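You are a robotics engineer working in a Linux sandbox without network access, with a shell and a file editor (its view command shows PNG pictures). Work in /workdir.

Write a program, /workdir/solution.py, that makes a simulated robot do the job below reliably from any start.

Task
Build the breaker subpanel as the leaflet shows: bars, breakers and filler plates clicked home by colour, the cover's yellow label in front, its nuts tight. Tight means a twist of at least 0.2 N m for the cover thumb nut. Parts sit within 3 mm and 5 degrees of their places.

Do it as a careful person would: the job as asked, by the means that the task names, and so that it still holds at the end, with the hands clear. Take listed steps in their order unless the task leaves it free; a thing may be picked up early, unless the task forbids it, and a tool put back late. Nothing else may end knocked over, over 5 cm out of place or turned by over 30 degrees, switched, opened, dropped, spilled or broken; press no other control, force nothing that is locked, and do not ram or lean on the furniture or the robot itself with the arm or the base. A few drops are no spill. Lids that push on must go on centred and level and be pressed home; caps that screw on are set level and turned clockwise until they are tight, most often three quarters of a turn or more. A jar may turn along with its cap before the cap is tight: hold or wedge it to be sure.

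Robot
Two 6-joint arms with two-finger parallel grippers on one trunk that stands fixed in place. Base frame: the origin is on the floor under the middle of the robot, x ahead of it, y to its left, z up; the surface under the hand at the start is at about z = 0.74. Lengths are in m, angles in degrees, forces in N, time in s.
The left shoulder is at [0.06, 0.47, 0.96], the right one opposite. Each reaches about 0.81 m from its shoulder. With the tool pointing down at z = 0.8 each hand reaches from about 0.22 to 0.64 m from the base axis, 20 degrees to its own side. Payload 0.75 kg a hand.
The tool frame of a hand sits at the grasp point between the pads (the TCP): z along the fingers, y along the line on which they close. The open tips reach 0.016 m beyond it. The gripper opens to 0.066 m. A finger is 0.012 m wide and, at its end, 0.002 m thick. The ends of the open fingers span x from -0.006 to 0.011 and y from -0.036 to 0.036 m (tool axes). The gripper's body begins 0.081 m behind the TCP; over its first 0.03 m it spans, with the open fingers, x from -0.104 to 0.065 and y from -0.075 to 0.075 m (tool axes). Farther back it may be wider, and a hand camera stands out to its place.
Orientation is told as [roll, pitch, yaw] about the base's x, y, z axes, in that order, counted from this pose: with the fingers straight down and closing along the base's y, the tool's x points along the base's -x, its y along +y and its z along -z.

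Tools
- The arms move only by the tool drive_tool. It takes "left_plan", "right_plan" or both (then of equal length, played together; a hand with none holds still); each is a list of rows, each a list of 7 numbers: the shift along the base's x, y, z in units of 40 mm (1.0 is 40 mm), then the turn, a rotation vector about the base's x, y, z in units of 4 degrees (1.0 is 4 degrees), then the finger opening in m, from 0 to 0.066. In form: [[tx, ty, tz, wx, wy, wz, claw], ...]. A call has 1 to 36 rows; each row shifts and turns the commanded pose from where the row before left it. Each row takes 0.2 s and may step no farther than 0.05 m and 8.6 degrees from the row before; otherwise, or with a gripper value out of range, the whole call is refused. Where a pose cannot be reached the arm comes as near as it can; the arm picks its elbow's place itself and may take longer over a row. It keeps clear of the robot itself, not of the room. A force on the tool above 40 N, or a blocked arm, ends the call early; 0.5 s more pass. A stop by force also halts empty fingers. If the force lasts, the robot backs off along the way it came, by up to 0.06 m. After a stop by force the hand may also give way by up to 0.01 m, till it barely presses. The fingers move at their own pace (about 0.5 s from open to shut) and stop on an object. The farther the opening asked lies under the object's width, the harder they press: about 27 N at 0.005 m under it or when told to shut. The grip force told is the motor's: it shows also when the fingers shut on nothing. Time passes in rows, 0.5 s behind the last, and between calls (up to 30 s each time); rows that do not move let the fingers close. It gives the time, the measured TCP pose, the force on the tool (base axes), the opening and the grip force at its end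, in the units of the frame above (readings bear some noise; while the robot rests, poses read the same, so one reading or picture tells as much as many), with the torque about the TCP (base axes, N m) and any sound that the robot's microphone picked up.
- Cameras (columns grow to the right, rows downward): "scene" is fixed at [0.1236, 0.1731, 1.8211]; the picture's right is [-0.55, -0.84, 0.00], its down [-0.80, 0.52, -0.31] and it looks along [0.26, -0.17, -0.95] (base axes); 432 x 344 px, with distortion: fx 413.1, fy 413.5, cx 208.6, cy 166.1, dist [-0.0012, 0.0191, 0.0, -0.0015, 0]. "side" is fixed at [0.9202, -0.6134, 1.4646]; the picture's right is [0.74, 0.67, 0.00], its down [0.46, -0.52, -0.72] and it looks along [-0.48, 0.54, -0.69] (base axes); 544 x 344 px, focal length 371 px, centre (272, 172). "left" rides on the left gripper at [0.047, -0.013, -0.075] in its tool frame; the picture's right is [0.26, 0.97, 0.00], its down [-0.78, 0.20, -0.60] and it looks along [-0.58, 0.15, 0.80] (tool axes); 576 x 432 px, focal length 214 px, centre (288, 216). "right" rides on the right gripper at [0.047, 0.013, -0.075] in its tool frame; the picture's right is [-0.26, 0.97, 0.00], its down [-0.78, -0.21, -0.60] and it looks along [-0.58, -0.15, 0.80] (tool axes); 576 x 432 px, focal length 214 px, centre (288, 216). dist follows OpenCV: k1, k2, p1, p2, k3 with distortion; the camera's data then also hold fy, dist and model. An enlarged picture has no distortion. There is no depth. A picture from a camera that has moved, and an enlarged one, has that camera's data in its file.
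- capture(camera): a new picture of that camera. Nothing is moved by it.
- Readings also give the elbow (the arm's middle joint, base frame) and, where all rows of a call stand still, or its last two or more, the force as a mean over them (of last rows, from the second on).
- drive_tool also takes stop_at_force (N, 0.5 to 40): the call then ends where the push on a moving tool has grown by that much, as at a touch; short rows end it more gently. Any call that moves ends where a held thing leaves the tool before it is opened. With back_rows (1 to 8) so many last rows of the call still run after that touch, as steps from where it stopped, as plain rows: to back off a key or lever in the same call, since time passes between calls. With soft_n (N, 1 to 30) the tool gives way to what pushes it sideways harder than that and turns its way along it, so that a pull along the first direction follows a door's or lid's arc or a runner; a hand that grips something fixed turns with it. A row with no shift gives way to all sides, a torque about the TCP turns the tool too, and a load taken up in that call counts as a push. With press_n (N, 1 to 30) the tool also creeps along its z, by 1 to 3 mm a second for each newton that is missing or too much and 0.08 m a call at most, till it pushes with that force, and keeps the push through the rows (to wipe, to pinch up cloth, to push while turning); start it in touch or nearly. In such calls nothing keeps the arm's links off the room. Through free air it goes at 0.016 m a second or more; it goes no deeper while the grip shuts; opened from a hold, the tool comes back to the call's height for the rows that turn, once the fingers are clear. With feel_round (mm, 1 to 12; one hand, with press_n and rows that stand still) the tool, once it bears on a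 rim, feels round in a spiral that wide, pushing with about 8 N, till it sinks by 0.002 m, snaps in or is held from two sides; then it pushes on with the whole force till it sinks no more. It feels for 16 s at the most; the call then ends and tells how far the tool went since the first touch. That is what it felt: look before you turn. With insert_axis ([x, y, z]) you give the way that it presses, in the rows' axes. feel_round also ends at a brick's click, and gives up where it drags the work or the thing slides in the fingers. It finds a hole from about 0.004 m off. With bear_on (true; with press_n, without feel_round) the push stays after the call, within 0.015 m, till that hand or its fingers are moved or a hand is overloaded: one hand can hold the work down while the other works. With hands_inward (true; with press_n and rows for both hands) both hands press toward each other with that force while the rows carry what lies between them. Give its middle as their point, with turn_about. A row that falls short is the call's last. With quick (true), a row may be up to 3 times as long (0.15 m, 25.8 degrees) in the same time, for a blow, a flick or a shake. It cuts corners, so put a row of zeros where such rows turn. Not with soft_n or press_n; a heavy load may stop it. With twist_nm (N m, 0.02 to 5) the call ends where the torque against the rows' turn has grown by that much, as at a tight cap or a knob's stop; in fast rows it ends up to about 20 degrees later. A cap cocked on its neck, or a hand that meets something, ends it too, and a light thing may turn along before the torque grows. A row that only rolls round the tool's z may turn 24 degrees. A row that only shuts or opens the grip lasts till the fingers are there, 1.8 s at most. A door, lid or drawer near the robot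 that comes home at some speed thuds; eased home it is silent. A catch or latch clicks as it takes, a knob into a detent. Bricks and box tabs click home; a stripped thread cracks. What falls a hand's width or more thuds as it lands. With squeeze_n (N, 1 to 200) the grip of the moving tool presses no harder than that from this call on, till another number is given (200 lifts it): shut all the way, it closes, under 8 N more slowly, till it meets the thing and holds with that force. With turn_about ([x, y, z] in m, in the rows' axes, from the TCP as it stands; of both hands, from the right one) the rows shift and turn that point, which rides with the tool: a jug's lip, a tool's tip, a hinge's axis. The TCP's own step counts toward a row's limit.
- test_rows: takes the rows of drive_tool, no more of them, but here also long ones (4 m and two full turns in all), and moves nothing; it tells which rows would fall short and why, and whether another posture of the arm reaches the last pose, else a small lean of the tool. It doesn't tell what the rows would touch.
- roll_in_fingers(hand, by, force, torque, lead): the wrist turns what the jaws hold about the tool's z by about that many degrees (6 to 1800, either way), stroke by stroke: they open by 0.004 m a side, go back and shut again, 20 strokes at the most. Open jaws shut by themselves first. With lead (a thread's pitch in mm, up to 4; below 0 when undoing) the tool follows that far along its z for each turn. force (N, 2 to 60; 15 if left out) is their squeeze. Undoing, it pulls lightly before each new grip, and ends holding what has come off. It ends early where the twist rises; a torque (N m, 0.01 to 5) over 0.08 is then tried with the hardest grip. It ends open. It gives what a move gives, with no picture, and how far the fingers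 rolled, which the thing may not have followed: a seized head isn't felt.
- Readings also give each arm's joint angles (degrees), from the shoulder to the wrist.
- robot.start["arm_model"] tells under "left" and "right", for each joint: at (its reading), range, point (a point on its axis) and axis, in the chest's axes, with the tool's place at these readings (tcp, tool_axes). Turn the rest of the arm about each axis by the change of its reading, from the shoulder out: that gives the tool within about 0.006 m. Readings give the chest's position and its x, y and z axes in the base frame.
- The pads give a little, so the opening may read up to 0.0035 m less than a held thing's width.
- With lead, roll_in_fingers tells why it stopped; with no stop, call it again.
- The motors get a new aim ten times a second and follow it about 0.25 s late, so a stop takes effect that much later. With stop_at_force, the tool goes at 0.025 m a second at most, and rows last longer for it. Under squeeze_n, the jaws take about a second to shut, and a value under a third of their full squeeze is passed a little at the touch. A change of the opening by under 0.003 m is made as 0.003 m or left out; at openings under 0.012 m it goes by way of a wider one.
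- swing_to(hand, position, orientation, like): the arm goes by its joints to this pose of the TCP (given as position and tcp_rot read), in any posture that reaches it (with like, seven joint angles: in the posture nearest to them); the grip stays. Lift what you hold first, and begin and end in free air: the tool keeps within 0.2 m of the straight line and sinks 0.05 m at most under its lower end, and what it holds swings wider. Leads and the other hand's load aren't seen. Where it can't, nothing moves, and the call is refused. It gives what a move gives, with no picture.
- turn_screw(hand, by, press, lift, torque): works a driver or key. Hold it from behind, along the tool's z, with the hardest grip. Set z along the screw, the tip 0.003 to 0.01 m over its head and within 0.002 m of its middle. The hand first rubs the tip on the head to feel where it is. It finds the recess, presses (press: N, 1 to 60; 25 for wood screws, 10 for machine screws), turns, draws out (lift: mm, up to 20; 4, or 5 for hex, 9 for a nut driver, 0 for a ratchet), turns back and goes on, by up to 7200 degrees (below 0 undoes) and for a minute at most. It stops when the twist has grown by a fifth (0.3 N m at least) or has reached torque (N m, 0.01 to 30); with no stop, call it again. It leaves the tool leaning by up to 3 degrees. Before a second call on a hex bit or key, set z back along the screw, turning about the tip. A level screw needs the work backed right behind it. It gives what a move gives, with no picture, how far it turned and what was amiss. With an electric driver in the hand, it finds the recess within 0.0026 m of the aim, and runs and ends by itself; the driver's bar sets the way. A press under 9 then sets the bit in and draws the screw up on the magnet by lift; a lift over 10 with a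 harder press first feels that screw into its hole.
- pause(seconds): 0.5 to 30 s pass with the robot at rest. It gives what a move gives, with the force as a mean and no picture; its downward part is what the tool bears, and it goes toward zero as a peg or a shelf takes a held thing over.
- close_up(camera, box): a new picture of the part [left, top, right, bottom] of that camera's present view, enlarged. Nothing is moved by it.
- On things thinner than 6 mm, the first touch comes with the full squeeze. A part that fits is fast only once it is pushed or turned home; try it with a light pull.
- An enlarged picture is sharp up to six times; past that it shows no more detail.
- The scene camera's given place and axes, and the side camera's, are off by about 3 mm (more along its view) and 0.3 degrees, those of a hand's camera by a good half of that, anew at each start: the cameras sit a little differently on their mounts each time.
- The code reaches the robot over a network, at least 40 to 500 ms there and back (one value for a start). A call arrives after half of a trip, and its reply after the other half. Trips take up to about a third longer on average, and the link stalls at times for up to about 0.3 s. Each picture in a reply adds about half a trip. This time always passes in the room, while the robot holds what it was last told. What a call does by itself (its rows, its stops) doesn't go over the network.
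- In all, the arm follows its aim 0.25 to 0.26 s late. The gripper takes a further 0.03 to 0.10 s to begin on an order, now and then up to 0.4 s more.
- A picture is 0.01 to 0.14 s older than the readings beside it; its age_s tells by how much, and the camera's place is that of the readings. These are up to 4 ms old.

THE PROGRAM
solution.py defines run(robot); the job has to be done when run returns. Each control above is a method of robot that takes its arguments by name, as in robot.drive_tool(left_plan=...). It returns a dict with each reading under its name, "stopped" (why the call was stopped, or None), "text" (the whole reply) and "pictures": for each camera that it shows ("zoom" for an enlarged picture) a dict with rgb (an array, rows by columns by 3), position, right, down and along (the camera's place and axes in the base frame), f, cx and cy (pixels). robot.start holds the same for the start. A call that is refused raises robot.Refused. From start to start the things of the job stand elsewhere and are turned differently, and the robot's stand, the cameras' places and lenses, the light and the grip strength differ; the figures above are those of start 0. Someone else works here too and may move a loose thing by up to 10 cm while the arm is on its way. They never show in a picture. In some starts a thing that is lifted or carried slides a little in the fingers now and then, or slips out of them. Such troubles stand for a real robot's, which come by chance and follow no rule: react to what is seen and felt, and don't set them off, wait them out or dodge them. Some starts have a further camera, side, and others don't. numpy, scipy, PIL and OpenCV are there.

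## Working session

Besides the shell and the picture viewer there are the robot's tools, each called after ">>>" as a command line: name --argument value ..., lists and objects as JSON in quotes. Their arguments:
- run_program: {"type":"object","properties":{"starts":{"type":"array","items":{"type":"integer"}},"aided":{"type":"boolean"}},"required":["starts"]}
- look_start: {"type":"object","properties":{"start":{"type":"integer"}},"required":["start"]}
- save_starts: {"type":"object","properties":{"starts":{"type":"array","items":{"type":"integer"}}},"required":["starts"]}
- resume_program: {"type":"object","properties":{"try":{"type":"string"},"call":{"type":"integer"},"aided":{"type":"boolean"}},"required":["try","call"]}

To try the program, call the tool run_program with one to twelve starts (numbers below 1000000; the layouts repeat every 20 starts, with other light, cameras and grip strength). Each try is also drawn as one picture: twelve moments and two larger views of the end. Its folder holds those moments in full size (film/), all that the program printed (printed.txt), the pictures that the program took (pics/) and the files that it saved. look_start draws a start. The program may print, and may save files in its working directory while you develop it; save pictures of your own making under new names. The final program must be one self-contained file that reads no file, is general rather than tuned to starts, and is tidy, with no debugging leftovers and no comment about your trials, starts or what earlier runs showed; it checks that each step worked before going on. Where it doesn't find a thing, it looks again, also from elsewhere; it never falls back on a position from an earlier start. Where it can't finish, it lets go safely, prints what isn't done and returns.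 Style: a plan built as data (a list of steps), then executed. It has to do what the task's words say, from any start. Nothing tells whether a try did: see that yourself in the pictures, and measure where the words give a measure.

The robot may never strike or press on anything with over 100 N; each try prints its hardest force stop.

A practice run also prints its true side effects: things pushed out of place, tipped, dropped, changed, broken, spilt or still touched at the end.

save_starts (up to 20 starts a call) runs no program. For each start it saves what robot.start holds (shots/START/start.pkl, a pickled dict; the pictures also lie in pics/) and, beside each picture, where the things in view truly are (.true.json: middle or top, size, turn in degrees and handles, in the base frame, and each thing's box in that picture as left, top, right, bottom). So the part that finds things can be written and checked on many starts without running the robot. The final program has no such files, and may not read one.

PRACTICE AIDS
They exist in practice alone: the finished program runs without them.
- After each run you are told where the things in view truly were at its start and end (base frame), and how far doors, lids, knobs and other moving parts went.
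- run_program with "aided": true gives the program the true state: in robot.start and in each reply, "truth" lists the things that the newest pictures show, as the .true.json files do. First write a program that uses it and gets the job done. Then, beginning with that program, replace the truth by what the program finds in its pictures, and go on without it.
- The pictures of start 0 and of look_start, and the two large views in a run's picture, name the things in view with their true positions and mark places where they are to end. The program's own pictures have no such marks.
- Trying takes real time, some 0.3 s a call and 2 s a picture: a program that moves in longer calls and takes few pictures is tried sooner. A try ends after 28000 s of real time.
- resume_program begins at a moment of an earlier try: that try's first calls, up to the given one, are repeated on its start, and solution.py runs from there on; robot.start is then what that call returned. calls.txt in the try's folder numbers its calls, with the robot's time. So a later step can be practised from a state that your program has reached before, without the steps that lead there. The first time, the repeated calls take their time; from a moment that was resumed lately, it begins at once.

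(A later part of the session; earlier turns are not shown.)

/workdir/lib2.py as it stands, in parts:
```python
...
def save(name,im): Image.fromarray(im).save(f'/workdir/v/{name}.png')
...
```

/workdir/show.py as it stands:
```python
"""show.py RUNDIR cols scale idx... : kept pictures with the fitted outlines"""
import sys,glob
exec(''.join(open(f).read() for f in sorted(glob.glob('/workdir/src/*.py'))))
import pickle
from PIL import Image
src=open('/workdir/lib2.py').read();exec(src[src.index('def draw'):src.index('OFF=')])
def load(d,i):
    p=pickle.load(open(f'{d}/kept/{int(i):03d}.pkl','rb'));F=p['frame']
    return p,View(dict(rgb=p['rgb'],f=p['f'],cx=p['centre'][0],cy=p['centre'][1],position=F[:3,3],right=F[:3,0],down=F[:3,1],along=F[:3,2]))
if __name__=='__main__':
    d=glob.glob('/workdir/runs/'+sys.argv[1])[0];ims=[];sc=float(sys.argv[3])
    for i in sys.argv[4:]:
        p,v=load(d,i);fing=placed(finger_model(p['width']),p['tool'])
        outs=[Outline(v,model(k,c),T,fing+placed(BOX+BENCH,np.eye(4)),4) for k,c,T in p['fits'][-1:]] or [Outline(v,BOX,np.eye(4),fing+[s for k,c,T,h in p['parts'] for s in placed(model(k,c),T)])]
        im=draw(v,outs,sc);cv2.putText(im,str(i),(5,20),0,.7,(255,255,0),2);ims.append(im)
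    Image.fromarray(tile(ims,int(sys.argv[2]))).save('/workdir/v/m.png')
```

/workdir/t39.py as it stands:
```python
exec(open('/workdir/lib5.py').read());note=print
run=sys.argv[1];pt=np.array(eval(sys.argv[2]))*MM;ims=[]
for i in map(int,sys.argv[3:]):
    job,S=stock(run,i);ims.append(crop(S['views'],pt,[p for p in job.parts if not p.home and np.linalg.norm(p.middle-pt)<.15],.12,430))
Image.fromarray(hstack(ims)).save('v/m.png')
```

View /workdir/runs/027_start219/film.png

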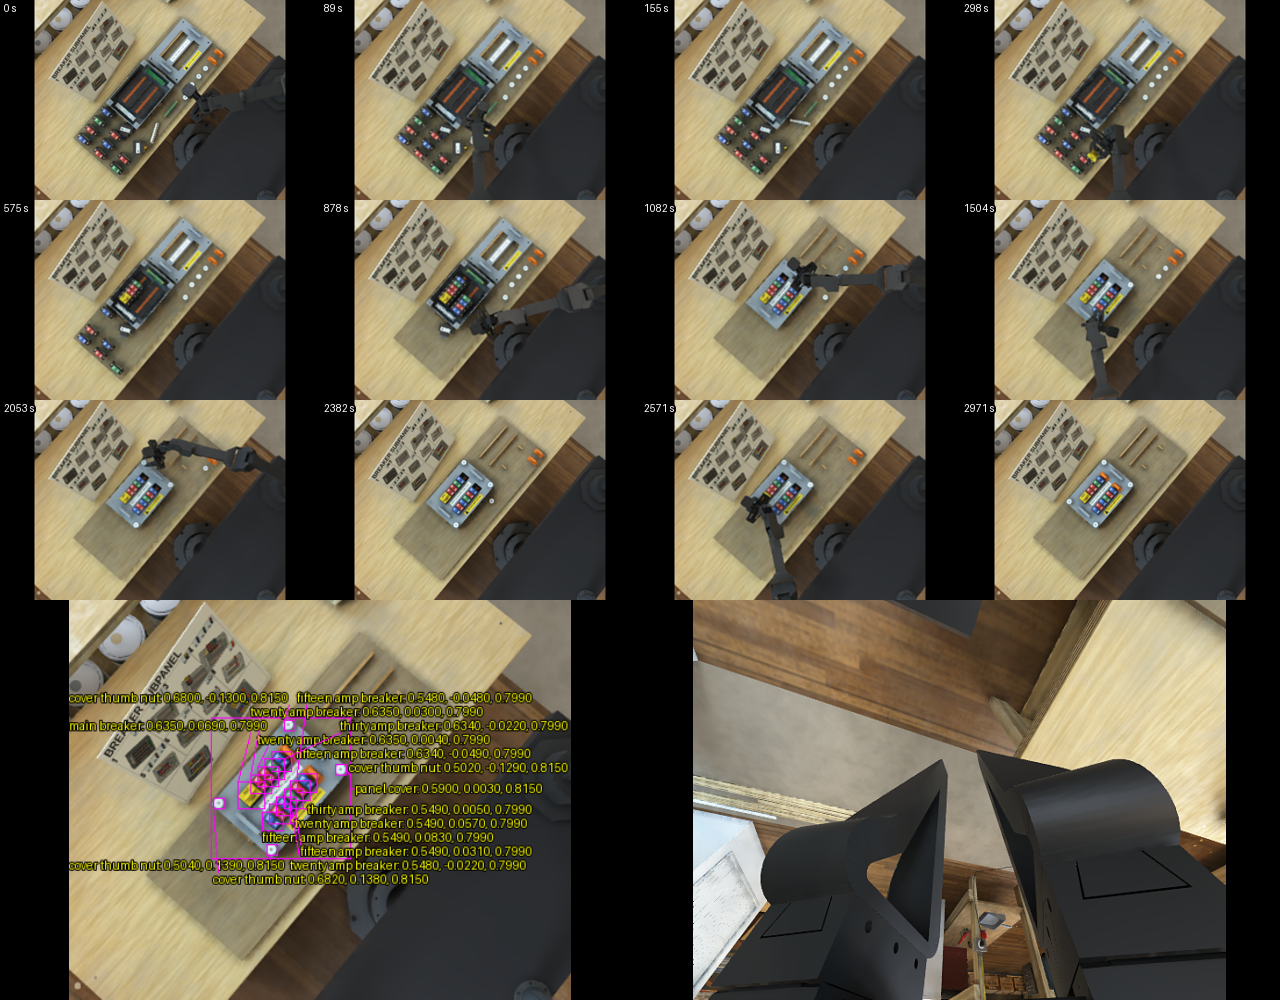

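```bash
cd /workdir && python3 t39.py '027*205' '(-187,98,8)' 0 1 2 && cp v/m.png v/m1.png && python3 show.py '027*205' 2 1.1 3 6 && python3 -c "
from PIL import Image
a=Image.open('v/m1.png');b=Image.open('v/m.png');c=Image.new('RGB',(max(a.width,b.width),a.height+b.height));c.paste(a,(0,0));c.paste(b,(0,a.height));c.save('v/m.png')"
```

```text
(no output)
```

View /workdir/v/m.png

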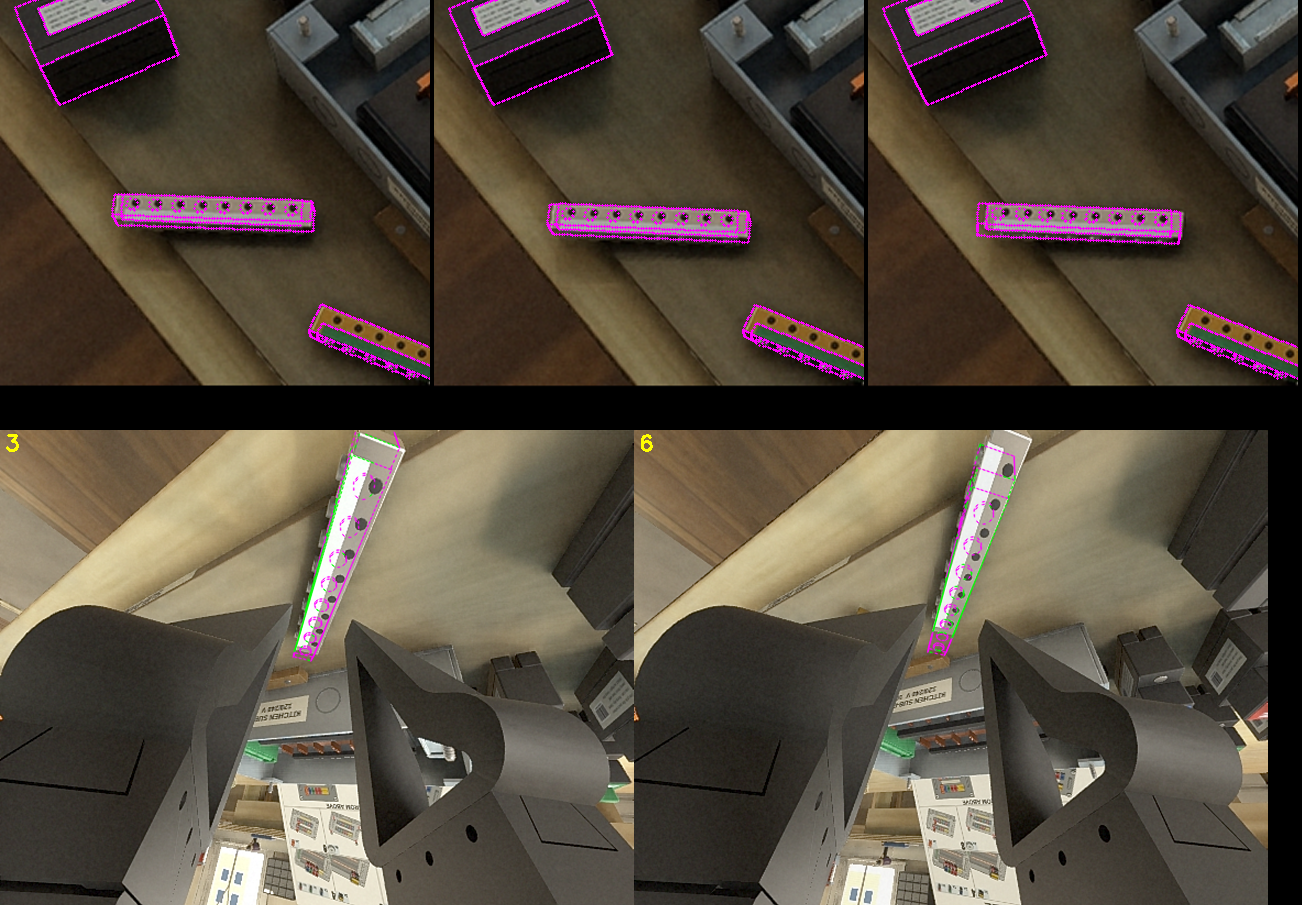

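```bash
cd /workdir; ls; wc -l src/*.py
```

```text
__pycache__
ba.py
ba1.pkl
ba2.pkl
build.py
cal15.pkl
cal16.pkl
cal19.pkl
cal3.pkl
dev1.py
dev2.py
dev3.py
dev4.py
dev5.py
dev6.py
devtools.py
dv.py
lg.sh
lib0.py
lib1.py
lib2.py
lib3.py
lib5.py
mont.py
o1.txt
o15.txt
o16.txt
o19.txt
o2.txt
o3.txt
pics
pm.py
pm2.py
runs
shots
show.py
solution.py
src
src_022
src_023
src_024
src_026
src_026b
src_027
st1.py
st2.py
start0
survey.py
t1.py
t10.py
t11.py
t12.py
t13.py
t14.py
t15.py
t16.py
t17.py
t17.sh
t18.py
t19.py
t2.py
t20.py
t21.py
t22.py
t23.py
t24.py
t25.py
t26.py
t27.py
t28.py
t29.py
t3.py
t30.py
t31.py
t32.py
t33.py
t34.py
t35.py
t36.py
t37.py
t38.py
t39.py
t4.py
t40.py
t5.py
t6.py
t7.py
t8.py
t9.py
v
   80 src/a_head.py
   82 src/b_solids.py
  190 src/c_vision.py
   65 src/d_chain.py
  165 src/e_models.py
  266 src/f_survey.py
  274 src/g_hand.py
  255 src/h_plan.py
  617 src/i_job.py
 1994 total
```

```bash
cd /workdir; cat src/a_head.py src/b_solids.py src/c_vision.py
```

```text
"""Builds the breaker subpanel: bars, main breaker, two rows of breakers, cover, nuts and filler plates.

The arms' own readings are off by millimetres and degrees, so every fine move is steered by the hand's camera:
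solid models of the box and of the parts are fitted to the edges in its pictures.
"""
from collections import Counter, namedtuple
from contextlib import suppress
from copy import copy
from functools import cache
from itertools import product

import cv2
import numpy as np
from scipy.optimize import linear_sum_assignment
from scipy.spatial.transform import Rotation

MM = 0.001
X, Y, Z = np.eye(3)


# ---------------------------------------------------------------- poses

def unit(v):
    v = np.asarray(v, float)
    return v / np.linalg.norm(v, axis=-1, keepdims=True)


def turn(axis, degrees):
    return Rotation.from_rotvec(unit(axis) * np.radians(degrees)).as_matrix()


def pose(place=(0, 0, 0), axes=np.eye(3)):
    T = np.eye(4)
    T[:3, :3], T[:3, 3] = axes, place
    return T


def inv(T):
    return pose(-T[:3, :3].T @ T[:3, 3], T[:3, :3].T)


def apply(T, points):
    return np.asarray(points, float) @ T[:3, :3].T + T[:3, 3]


def shifted(T, by):
    return pose(by) @ T


def rotvec(R):
    return Rotation.from_matrix(R[:3, :3]).as_rotvec()


def nudged(T, twist, about=None):
    """T shifted by twist[:3] and turned by the rotation vector twist[3:] about a point (its origin if none)."""
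    about = T[:3, 3] if about is None else about
    R = Rotation.from_rotvec(twist[3:]).as_matrix()
    return pose(about + twist[:3] - R @ about, R) @ T


def gap(A, B):
    """The twist that takes pose A to pose B."""
    return np.concatenate([B[:3, 3] - A[:3, 3], rotvec(B[:3, :3] @ A[:3, :3].T)])


def between(A, B, share):
    return nudged(A, gap(A, B) * share)


def degrees_apart(a, b):
    return np.degrees(np.arccos(np.clip(unit(a) @ unit(b), -1, 1)))


def heading(v):
    return np.degrees(np.arctan2(v[1], v[0]))


def wrapped(angle, period=360):
    return (angle + period / 2) % period - period / 2


# ---------------------------------------------------------------- solid models

SIDES = 16


class Solid:
    """A convex body between two polygons with as many corners (in mm). Smooth ones have no creases at their sides."""

    def __init__(self, low, high, colour, smooth=False, trusted=True):
        n = len(low)
        self.corners = np.vstack([low, high]) * MM
        faces = [list(range(n)), list(range(n, 2 * n))] + [[i, (i + 1) % n, n + (i + 1) % n, n + i] for i in range(n)]
        planes = []
        for face in faces:
            ring = self.corners[face]
            normal = unit(np.cross(ring - ring.mean(0), np.roll(ring, -1, 0) - ring.mean(0)).sum(0))
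            normal *= np.sign(normal @ (ring.mean(0) - self.corners.mean(0)))
            planes.append([*normal, (ring @ normal).max()])
        self.planes = np.array(planes)
        self.edges = np.array([e for i in range(n) for e in (
            (i, (i + 1) % n, 0, 2 + i, 0), (n + i, n + (i + 1) % n, 1, 2 + i, 0),
            (i, n + i, 2 + (i - 1) % n, 2 + i, int(smooth)))])
        self.colour, self.trusted = np.array(colour, float), trusted

    def holds(self, points, margin=0.0):
        return (points @ self.planes[:, :3].T - self.planes[:, 3] < margin).all(-1)

    def moved(self, T):
        twin = copy(self)
        normals = self.planes[:, :3] @ T[:3, :3].T
        twin.corners = apply(T, self.corners)
        twin.planes = np.column_stack([normals, self.planes[:, 3] + normals @ T[:3, 3]])
        return twin


def prism(outline, axis, span, colour, **kind):
    """An outline in the two other axes, drawn out along the given axis."""
    return Solid(*[np.insert(np.array(outline, float), axis, end, axis=1) for end in span], colour, **kind)


def block(xs, ys, zs, colour, **kind):
    return prism([(xs[0], ys[0]), (xs[1], ys[0]), (xs[1], ys[1]), (xs[0], ys[1])], 2, zs, colour, **kind)


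def disc(middle, radius, zs, colour, axis=2, sides=SIDES, **kind):
    a = np.arange(sides) * 2 * np.pi / sides
    radius = radius * 2 / (1 + np.cos(np.pi / sides))
    return prism(np.stack([np.cos(a), np.sin(a)], 1) * radius + middle, axis, zs, colour, smooth=True, **kind)


def around(middle, size):
    return middle - size / 2, middle + size / 2


def cast(eye, rays, solids):
    """For rays from one eye: depth, colour and normal of the first of the (solid, pose) pairs that each one meets."""
    depth = np.full(len(rays), np.inf)
    colour, normal = np.zeros((len(rays), 3)), np.zeros((len(rays), 3))
    ahead = unit(rays)
    for solid, T in solids:
        corners = apply(T, solid.corners) - eye
        middle = corners.mean(0)
        size = ((corners - middle) ** 2).sum(1).max()
        near = np.flatnonzero(middle @ middle - np.maximum(ahead @ middle, 0) ** 2 <= size)
        if not len(near):
            continue
        normals = solid.planes[:, :3] @ T[:3, :3].T
        rate = rays[near] @ normals.T
        rate[np.abs(rate) < 1e-12] = 1e-12
        t = (solid.planes[:, 3] + normals @ (T[:3, 3] - eye)) / rate
        entries = np.where(rate < 0, t, -np.inf)
        entry = entries.max(1)
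        hit = (entry <= np.where(rate > 0, t, np.inf).min(1)) & (entry > 0) & (entry < depth[near])
        which = near[hit]
        depth[which], colour[which], normal[which] = entry[hit], solid.colour, normals[entries[hit].argmax(1)]
    return depth, colour, normal


def placed(solids, T):
    return [(solid, T) for solid in solids]


# ---------------------------------------------------------------- fitting models to pictures

class View:
    """A picture with its camera: `frame` has the picture's right, down and along as its axes."""

    def __init__(self, picture, correction=np.eye(4)):
        self.rgb = np.asarray(picture["rgb"])
        self.image = cv2.GaussianBlur(self.rgb.astype(np.float32), (0, 0), 0.7)
        u, _, vt = np.linalg.svd(np.stack([picture["right"], picture["down"], picture["along"]], 1))
        self.told = pose(picture["position"], u @ vt)
        self.frame = correction @ self.told
        self.f, self.centre = picture["f"], np.array([picture["cx"], picture["cy"]])
        self.size = np.array(self.rgb.shape[1::-1])

    @property
    def eye(self):
        return self.frame[:3, 3]

    def project(self, points):
        p = apply(inv(self.frame), points)
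        return self.centre + self.f * p[..., :2] / np.maximum(p[..., 2:], 1e-3)

    def depth(self, points):
        return (points - self.eye) @ self.frame[:3, 2]

    def rays(self, pixels):
        flat = (pixels - self.centre) / self.f
        return np.concatenate([flat, np.ones_like(flat[..., :1])], -1) @ self.frame[:3, :3].T

    def shows(self, pixels, margin=0):
        return ((pixels > margin) & (pixels < self.size - margin)).all(-1)

    def colours(self, pixels):
        at = (np.atleast_2d(pixels) - 0.5).astype(np.float32)
        at = at.reshape(len(at), -1, 2)
        seen = cv2.remap(self.image, at[..., 0], at[..., 1], cv2.INTER_LINEAR, borderMode=cv2.BORDER_REPLICATE)
        return seen.reshape(*np.shape(pixels)[:-1], 3)


def expected_colours(view, pixels, solids):
    """What the models should look like at these pixels, and how deep they lie there."""
    depth, colour, normal = cast(view.eye, view.rays(pixels), solids)
    colour = colour * (0.6 + 0.4 * np.clip(normal[:, 2:], 0, 1) ** 2)
    colour[~np.isfinite(depth)] = WOOD
    return depth, colour


class Outline:
    """Points along those edges of a body that a view should show, each with the colour step across it."""

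    def __init__(self, view, solids, T, others=(), spacing=6.0):
        self.view = view
        eye = apply(inv(T), view.eye)
        ends = []
        for solid in solids:
            front = solid.planes[:, :3] @ eye > solid.planes[:, 3]
            a, b, smooth = front[solid.edges[:, 2]], front[solid.edges[:, 3]], solid.edges[:, 4] > 0
            ends.append(solid.corners[solid.edges[np.where(smooth, a ^ b, a | b) & solid.trusted, :2]])
        ends = np.vstack(ends)
        nearest = np.maximum(view.depth(apply(T, ends)).min(1), 0.06)
        length = np.linalg.norm(ends[:, 1] - ends[:, 0], axis=1) * view.f / nearest
        counts = np.where(length > 2, np.maximum(length // spacing, 1), 0).astype(int)
        edge = np.repeat(np.arange(len(ends)), counts)
        share = (np.arange(len(edge)) - np.repeat(np.cumsum(counts) - counts, counts) + 0.5) / counts[edge]
        way = ends[edge, 1] - ends[edge, 0]
        local = ends[edge, 0] + way * share[:, None]
        points = apply(T, local)
        pixels, depth = view.project(points), view.depth(points)
        tangent = view.project(apply(T, local + unit(way) * 1e-4)) - pixels
        keep = view.shows(pixels, 3) & (depth > 0.02) & (np.linalg.norm(tangent, axis=1) * depth / view.f > 2e-5)
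        pixels, depth, tangent = pixels[keep], depth[keep], unit(tangent[keep])
        normal = tangent @ [[0, 1], [-1, 0]]
        probes = pixels + np.array([-0.8, -0.02, 0.02, 0.8])[:, None, None] * normal
        deep, colour = expected_colours(view, probes.reshape(-1, 2), placed(solids, T) + list(others))
        deep, colour = deep.reshape(4, -1), colour.reshape(4, -1, 3)
        step = colour[3] - colour[0]
        contrast = np.linalg.norm(step, axis=1) / (np.linalg.norm(colour[0] + colour[3], axis=1) / 2 + 40)
        good = (deep[1:3].min(0) > depth - 0.3 * MM) & (deep[[0, 3]].min(0) > depth - 8 * MM) & (contrast > 0.12)
        good &= np.abs(colour[1] - colour[2]).sum(1) > 1
        self.local, self.pixels, self.normal, self.tangent = local[keep][good], pixels[good], normal[good], tangent[good]
        self.step, self.contrast = unit(step[good]), np.minimum(contrast[good], 0.7)

    def __len__(self):
        return len(self.pixels)

    def search(self, reach):
        """Looks across each point, up to `reach` pixels either way, for colour steps of the expected kind."""
        self.reach = reach = int(np.ceil(reach)) + 1
        offsets = np.arange(-reach - 1, reach + 2)
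        line = self.pixels[:, None] + offsets[:, None] * self.normal[:, None]
        profile = sum(self.view.colours(line + k * self.tangent[:, None]) for k in (-1.5, 0, 1.5)) / 3
        rise = profile[:, 2:] - profile[:, :-2]
        along = np.einsum("nsc,nc->ns", rise, self.step)
        likeness = np.clip(along / (np.linalg.norm(rise, axis=2) + 1e-6), 0, 1) ** 2
        level = np.linalg.norm(profile[:, 1:-1], axis=2) + 40
        self.score = np.tanh(np.maximum(along / level - 0.015, 0) / (0.35 * self.contrast[:, None])) * likeness
        self.score *= self.view.shows(line[:, 1:-1], 1)
        a, b, c = along[:, :-2], along[:, 1:-1], along[:, 2:]
        strength = np.where((b > a) & (b >= c), self.score[:, 1:-1], 0)
        where = offsets[2:-2] + np.clip(0.5 * (a - c) / np.minimum(a - 2 * b + c, -1e-6), -0.5, 0.5)
        best = np.argsort(-strength, 1)[:, :4]
        self.found, self.strength = np.take_along_axis(where, best, 1), np.take_along_axis(strength, best, 1)

    def across(self, points):
        return ((self.view.project(points) - self.pixels) * self.normal).sum(-1)

    def support(self, poses, blur):
        """How well the found steps bear out each of these poses of the body."""
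        score = cv2.GaussianBlur(self.score.astype(np.float32), (2 * int(2 * blur) + 1, 1), blur)
        points = np.einsum("kij,nj->kni", poses[:, :3, :3], self.local) + poses[:, None, :3, 3]
        index = np.rint(self.across(points)).astype(int) + self.reach
        inside = (index >= 0) & (index < score.shape[1])
        return (score[np.arange(len(self)), np.where(inside, index, 0)] * inside) @ self.contrast

    def match(self, points, width):
        """For each point: how far its likeliest step lies off (pixels), and the weight that this deserves."""
        off = self.found - self.across(points)[:, None]
        belief = self.strength * np.exp(-0.5 * (off / width) ** 2)
        total = belief.sum(1)
        return (belief * off).sum(1) / (total + 1e-9), total / (total + 0.25) * self.contrast / 0.7

    def slopes(self, points, about):
        """How each point moves across its edge with a twist of the body about a point."""
        view = self.view
        p = apply(inv(view.frame), points)
        grad = np.column_stack([self.normal, -(self.normal * p[:, :2]).sum(1) / p[:, 2]]) * view.f / p[:, 2:]
        grad = grad @ view.frame[:3, :3].T
        return np.hstack([grad, np.cross(points - about, grad)])


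# The outcome of a fit: the pose, the share of the outline and the count of its points that were found, the covariance.
Fit = namedtuple("Fit", "T share count covariance", defaults=(0.0, 0, np.eye(6)))


def freedom(shift, degrees, axes=np.eye(3)):
    """Twists (as columns) by which a pose may be off: shifts in mm along, and turns about, the given axes."""
    spread = np.concatenate([np.broadcast_to(shift, 3) * MM, np.radians(np.broadcast_to(degrees, 3))])
    return np.kron(np.eye(2), axes[:3, :3]) * np.maximum(spread, 1e-7)


def fit(views, solids, T, free, others=(), about=None, spacing=6.0, draws=1500):
    """Fits the pose T of a body to the views. `free` tells how far it may be off (one standard deviation)."""
    about = T[:3, 3] if about is None else about
    state, covariance = np.zeros(6), np.eye(6)
    rng = np.random.default_rng(0)
    result = Fit(T)
    for stage in range(3):
        now = nudged(T, free @ state, about)
        outlines = [o for o in (Outline(v, solids, now, others, spacing) for v in views) if len(o)]
        if sum(map(len, outlines)) < 10:
            return result
        widths = (1.6, 1.2, 0.9, 0.7, 0.7)
        if stage == 0:
            spread = max(np.percentile(np.linalg.norm(o.slopes(apply(now, o.local), about) @ free, axis=1), 90)
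                         for o in outlines)
            for o in outlines:
                o.search(np.clip(2.5 * spread, 5, 60))
            scale = 1.0
            while scale * spread > 2.0:
                trials = state + scale * np.vstack([np.zeros(6), rng.normal(size=(draws, 6))])
                twists = trials @ free.T
                R = Rotation.from_rotvec(twists[:, 3:]).as_matrix()
                poses = np.tile(np.eye(4), (len(trials), 1, 1))
                poses[:, :3, :3] = R @ T[:3, :3]
                poses[:, :3, 3] = R @ (T[:3, 3] - about) + about + twists[:, :3]
                blur = max(1.0, 0.2 * scale * spread)
                merit = sum(o.support(poses, blur) for o in outlines) * np.exp(-0.004 * (trials ** 2).sum(1))
                state, scale = trials[merit.argmax()], scale * 0.4
            widths = (3.0, 2.4, 1.8, 1.4, 1.0)
        else:
            for o in outlines:
                o.search(6 if stage == 1 else 3)
            widths = (2.4,) * (stage == 1) * 2 + widths
        for width in widths:
            now = nudged(T, free @ state, about)
            H, g, found = np.eye(6), -state, 0.0
            for o in outlines:
                points = apply(now, o.local)
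                off, weight = o.match(points, width)
                J = o.slopes(points, about) @ free
                found += weight.sum()
                weight = weight / (4 * width ** 2)
                H, g = H + J.T @ (J * weight[:, None]), g + J.T @ (weight * off)
            covariance = np.linalg.inv(H)
            state = state + covariance @ g
        whole = sum(o.contrast.sum() / 0.7 for o in outlines)
        result = Fit(nudged(T, free @ state, about), found / (0.8 * whole), found, free @ covariance @ free.T)
    return result
```

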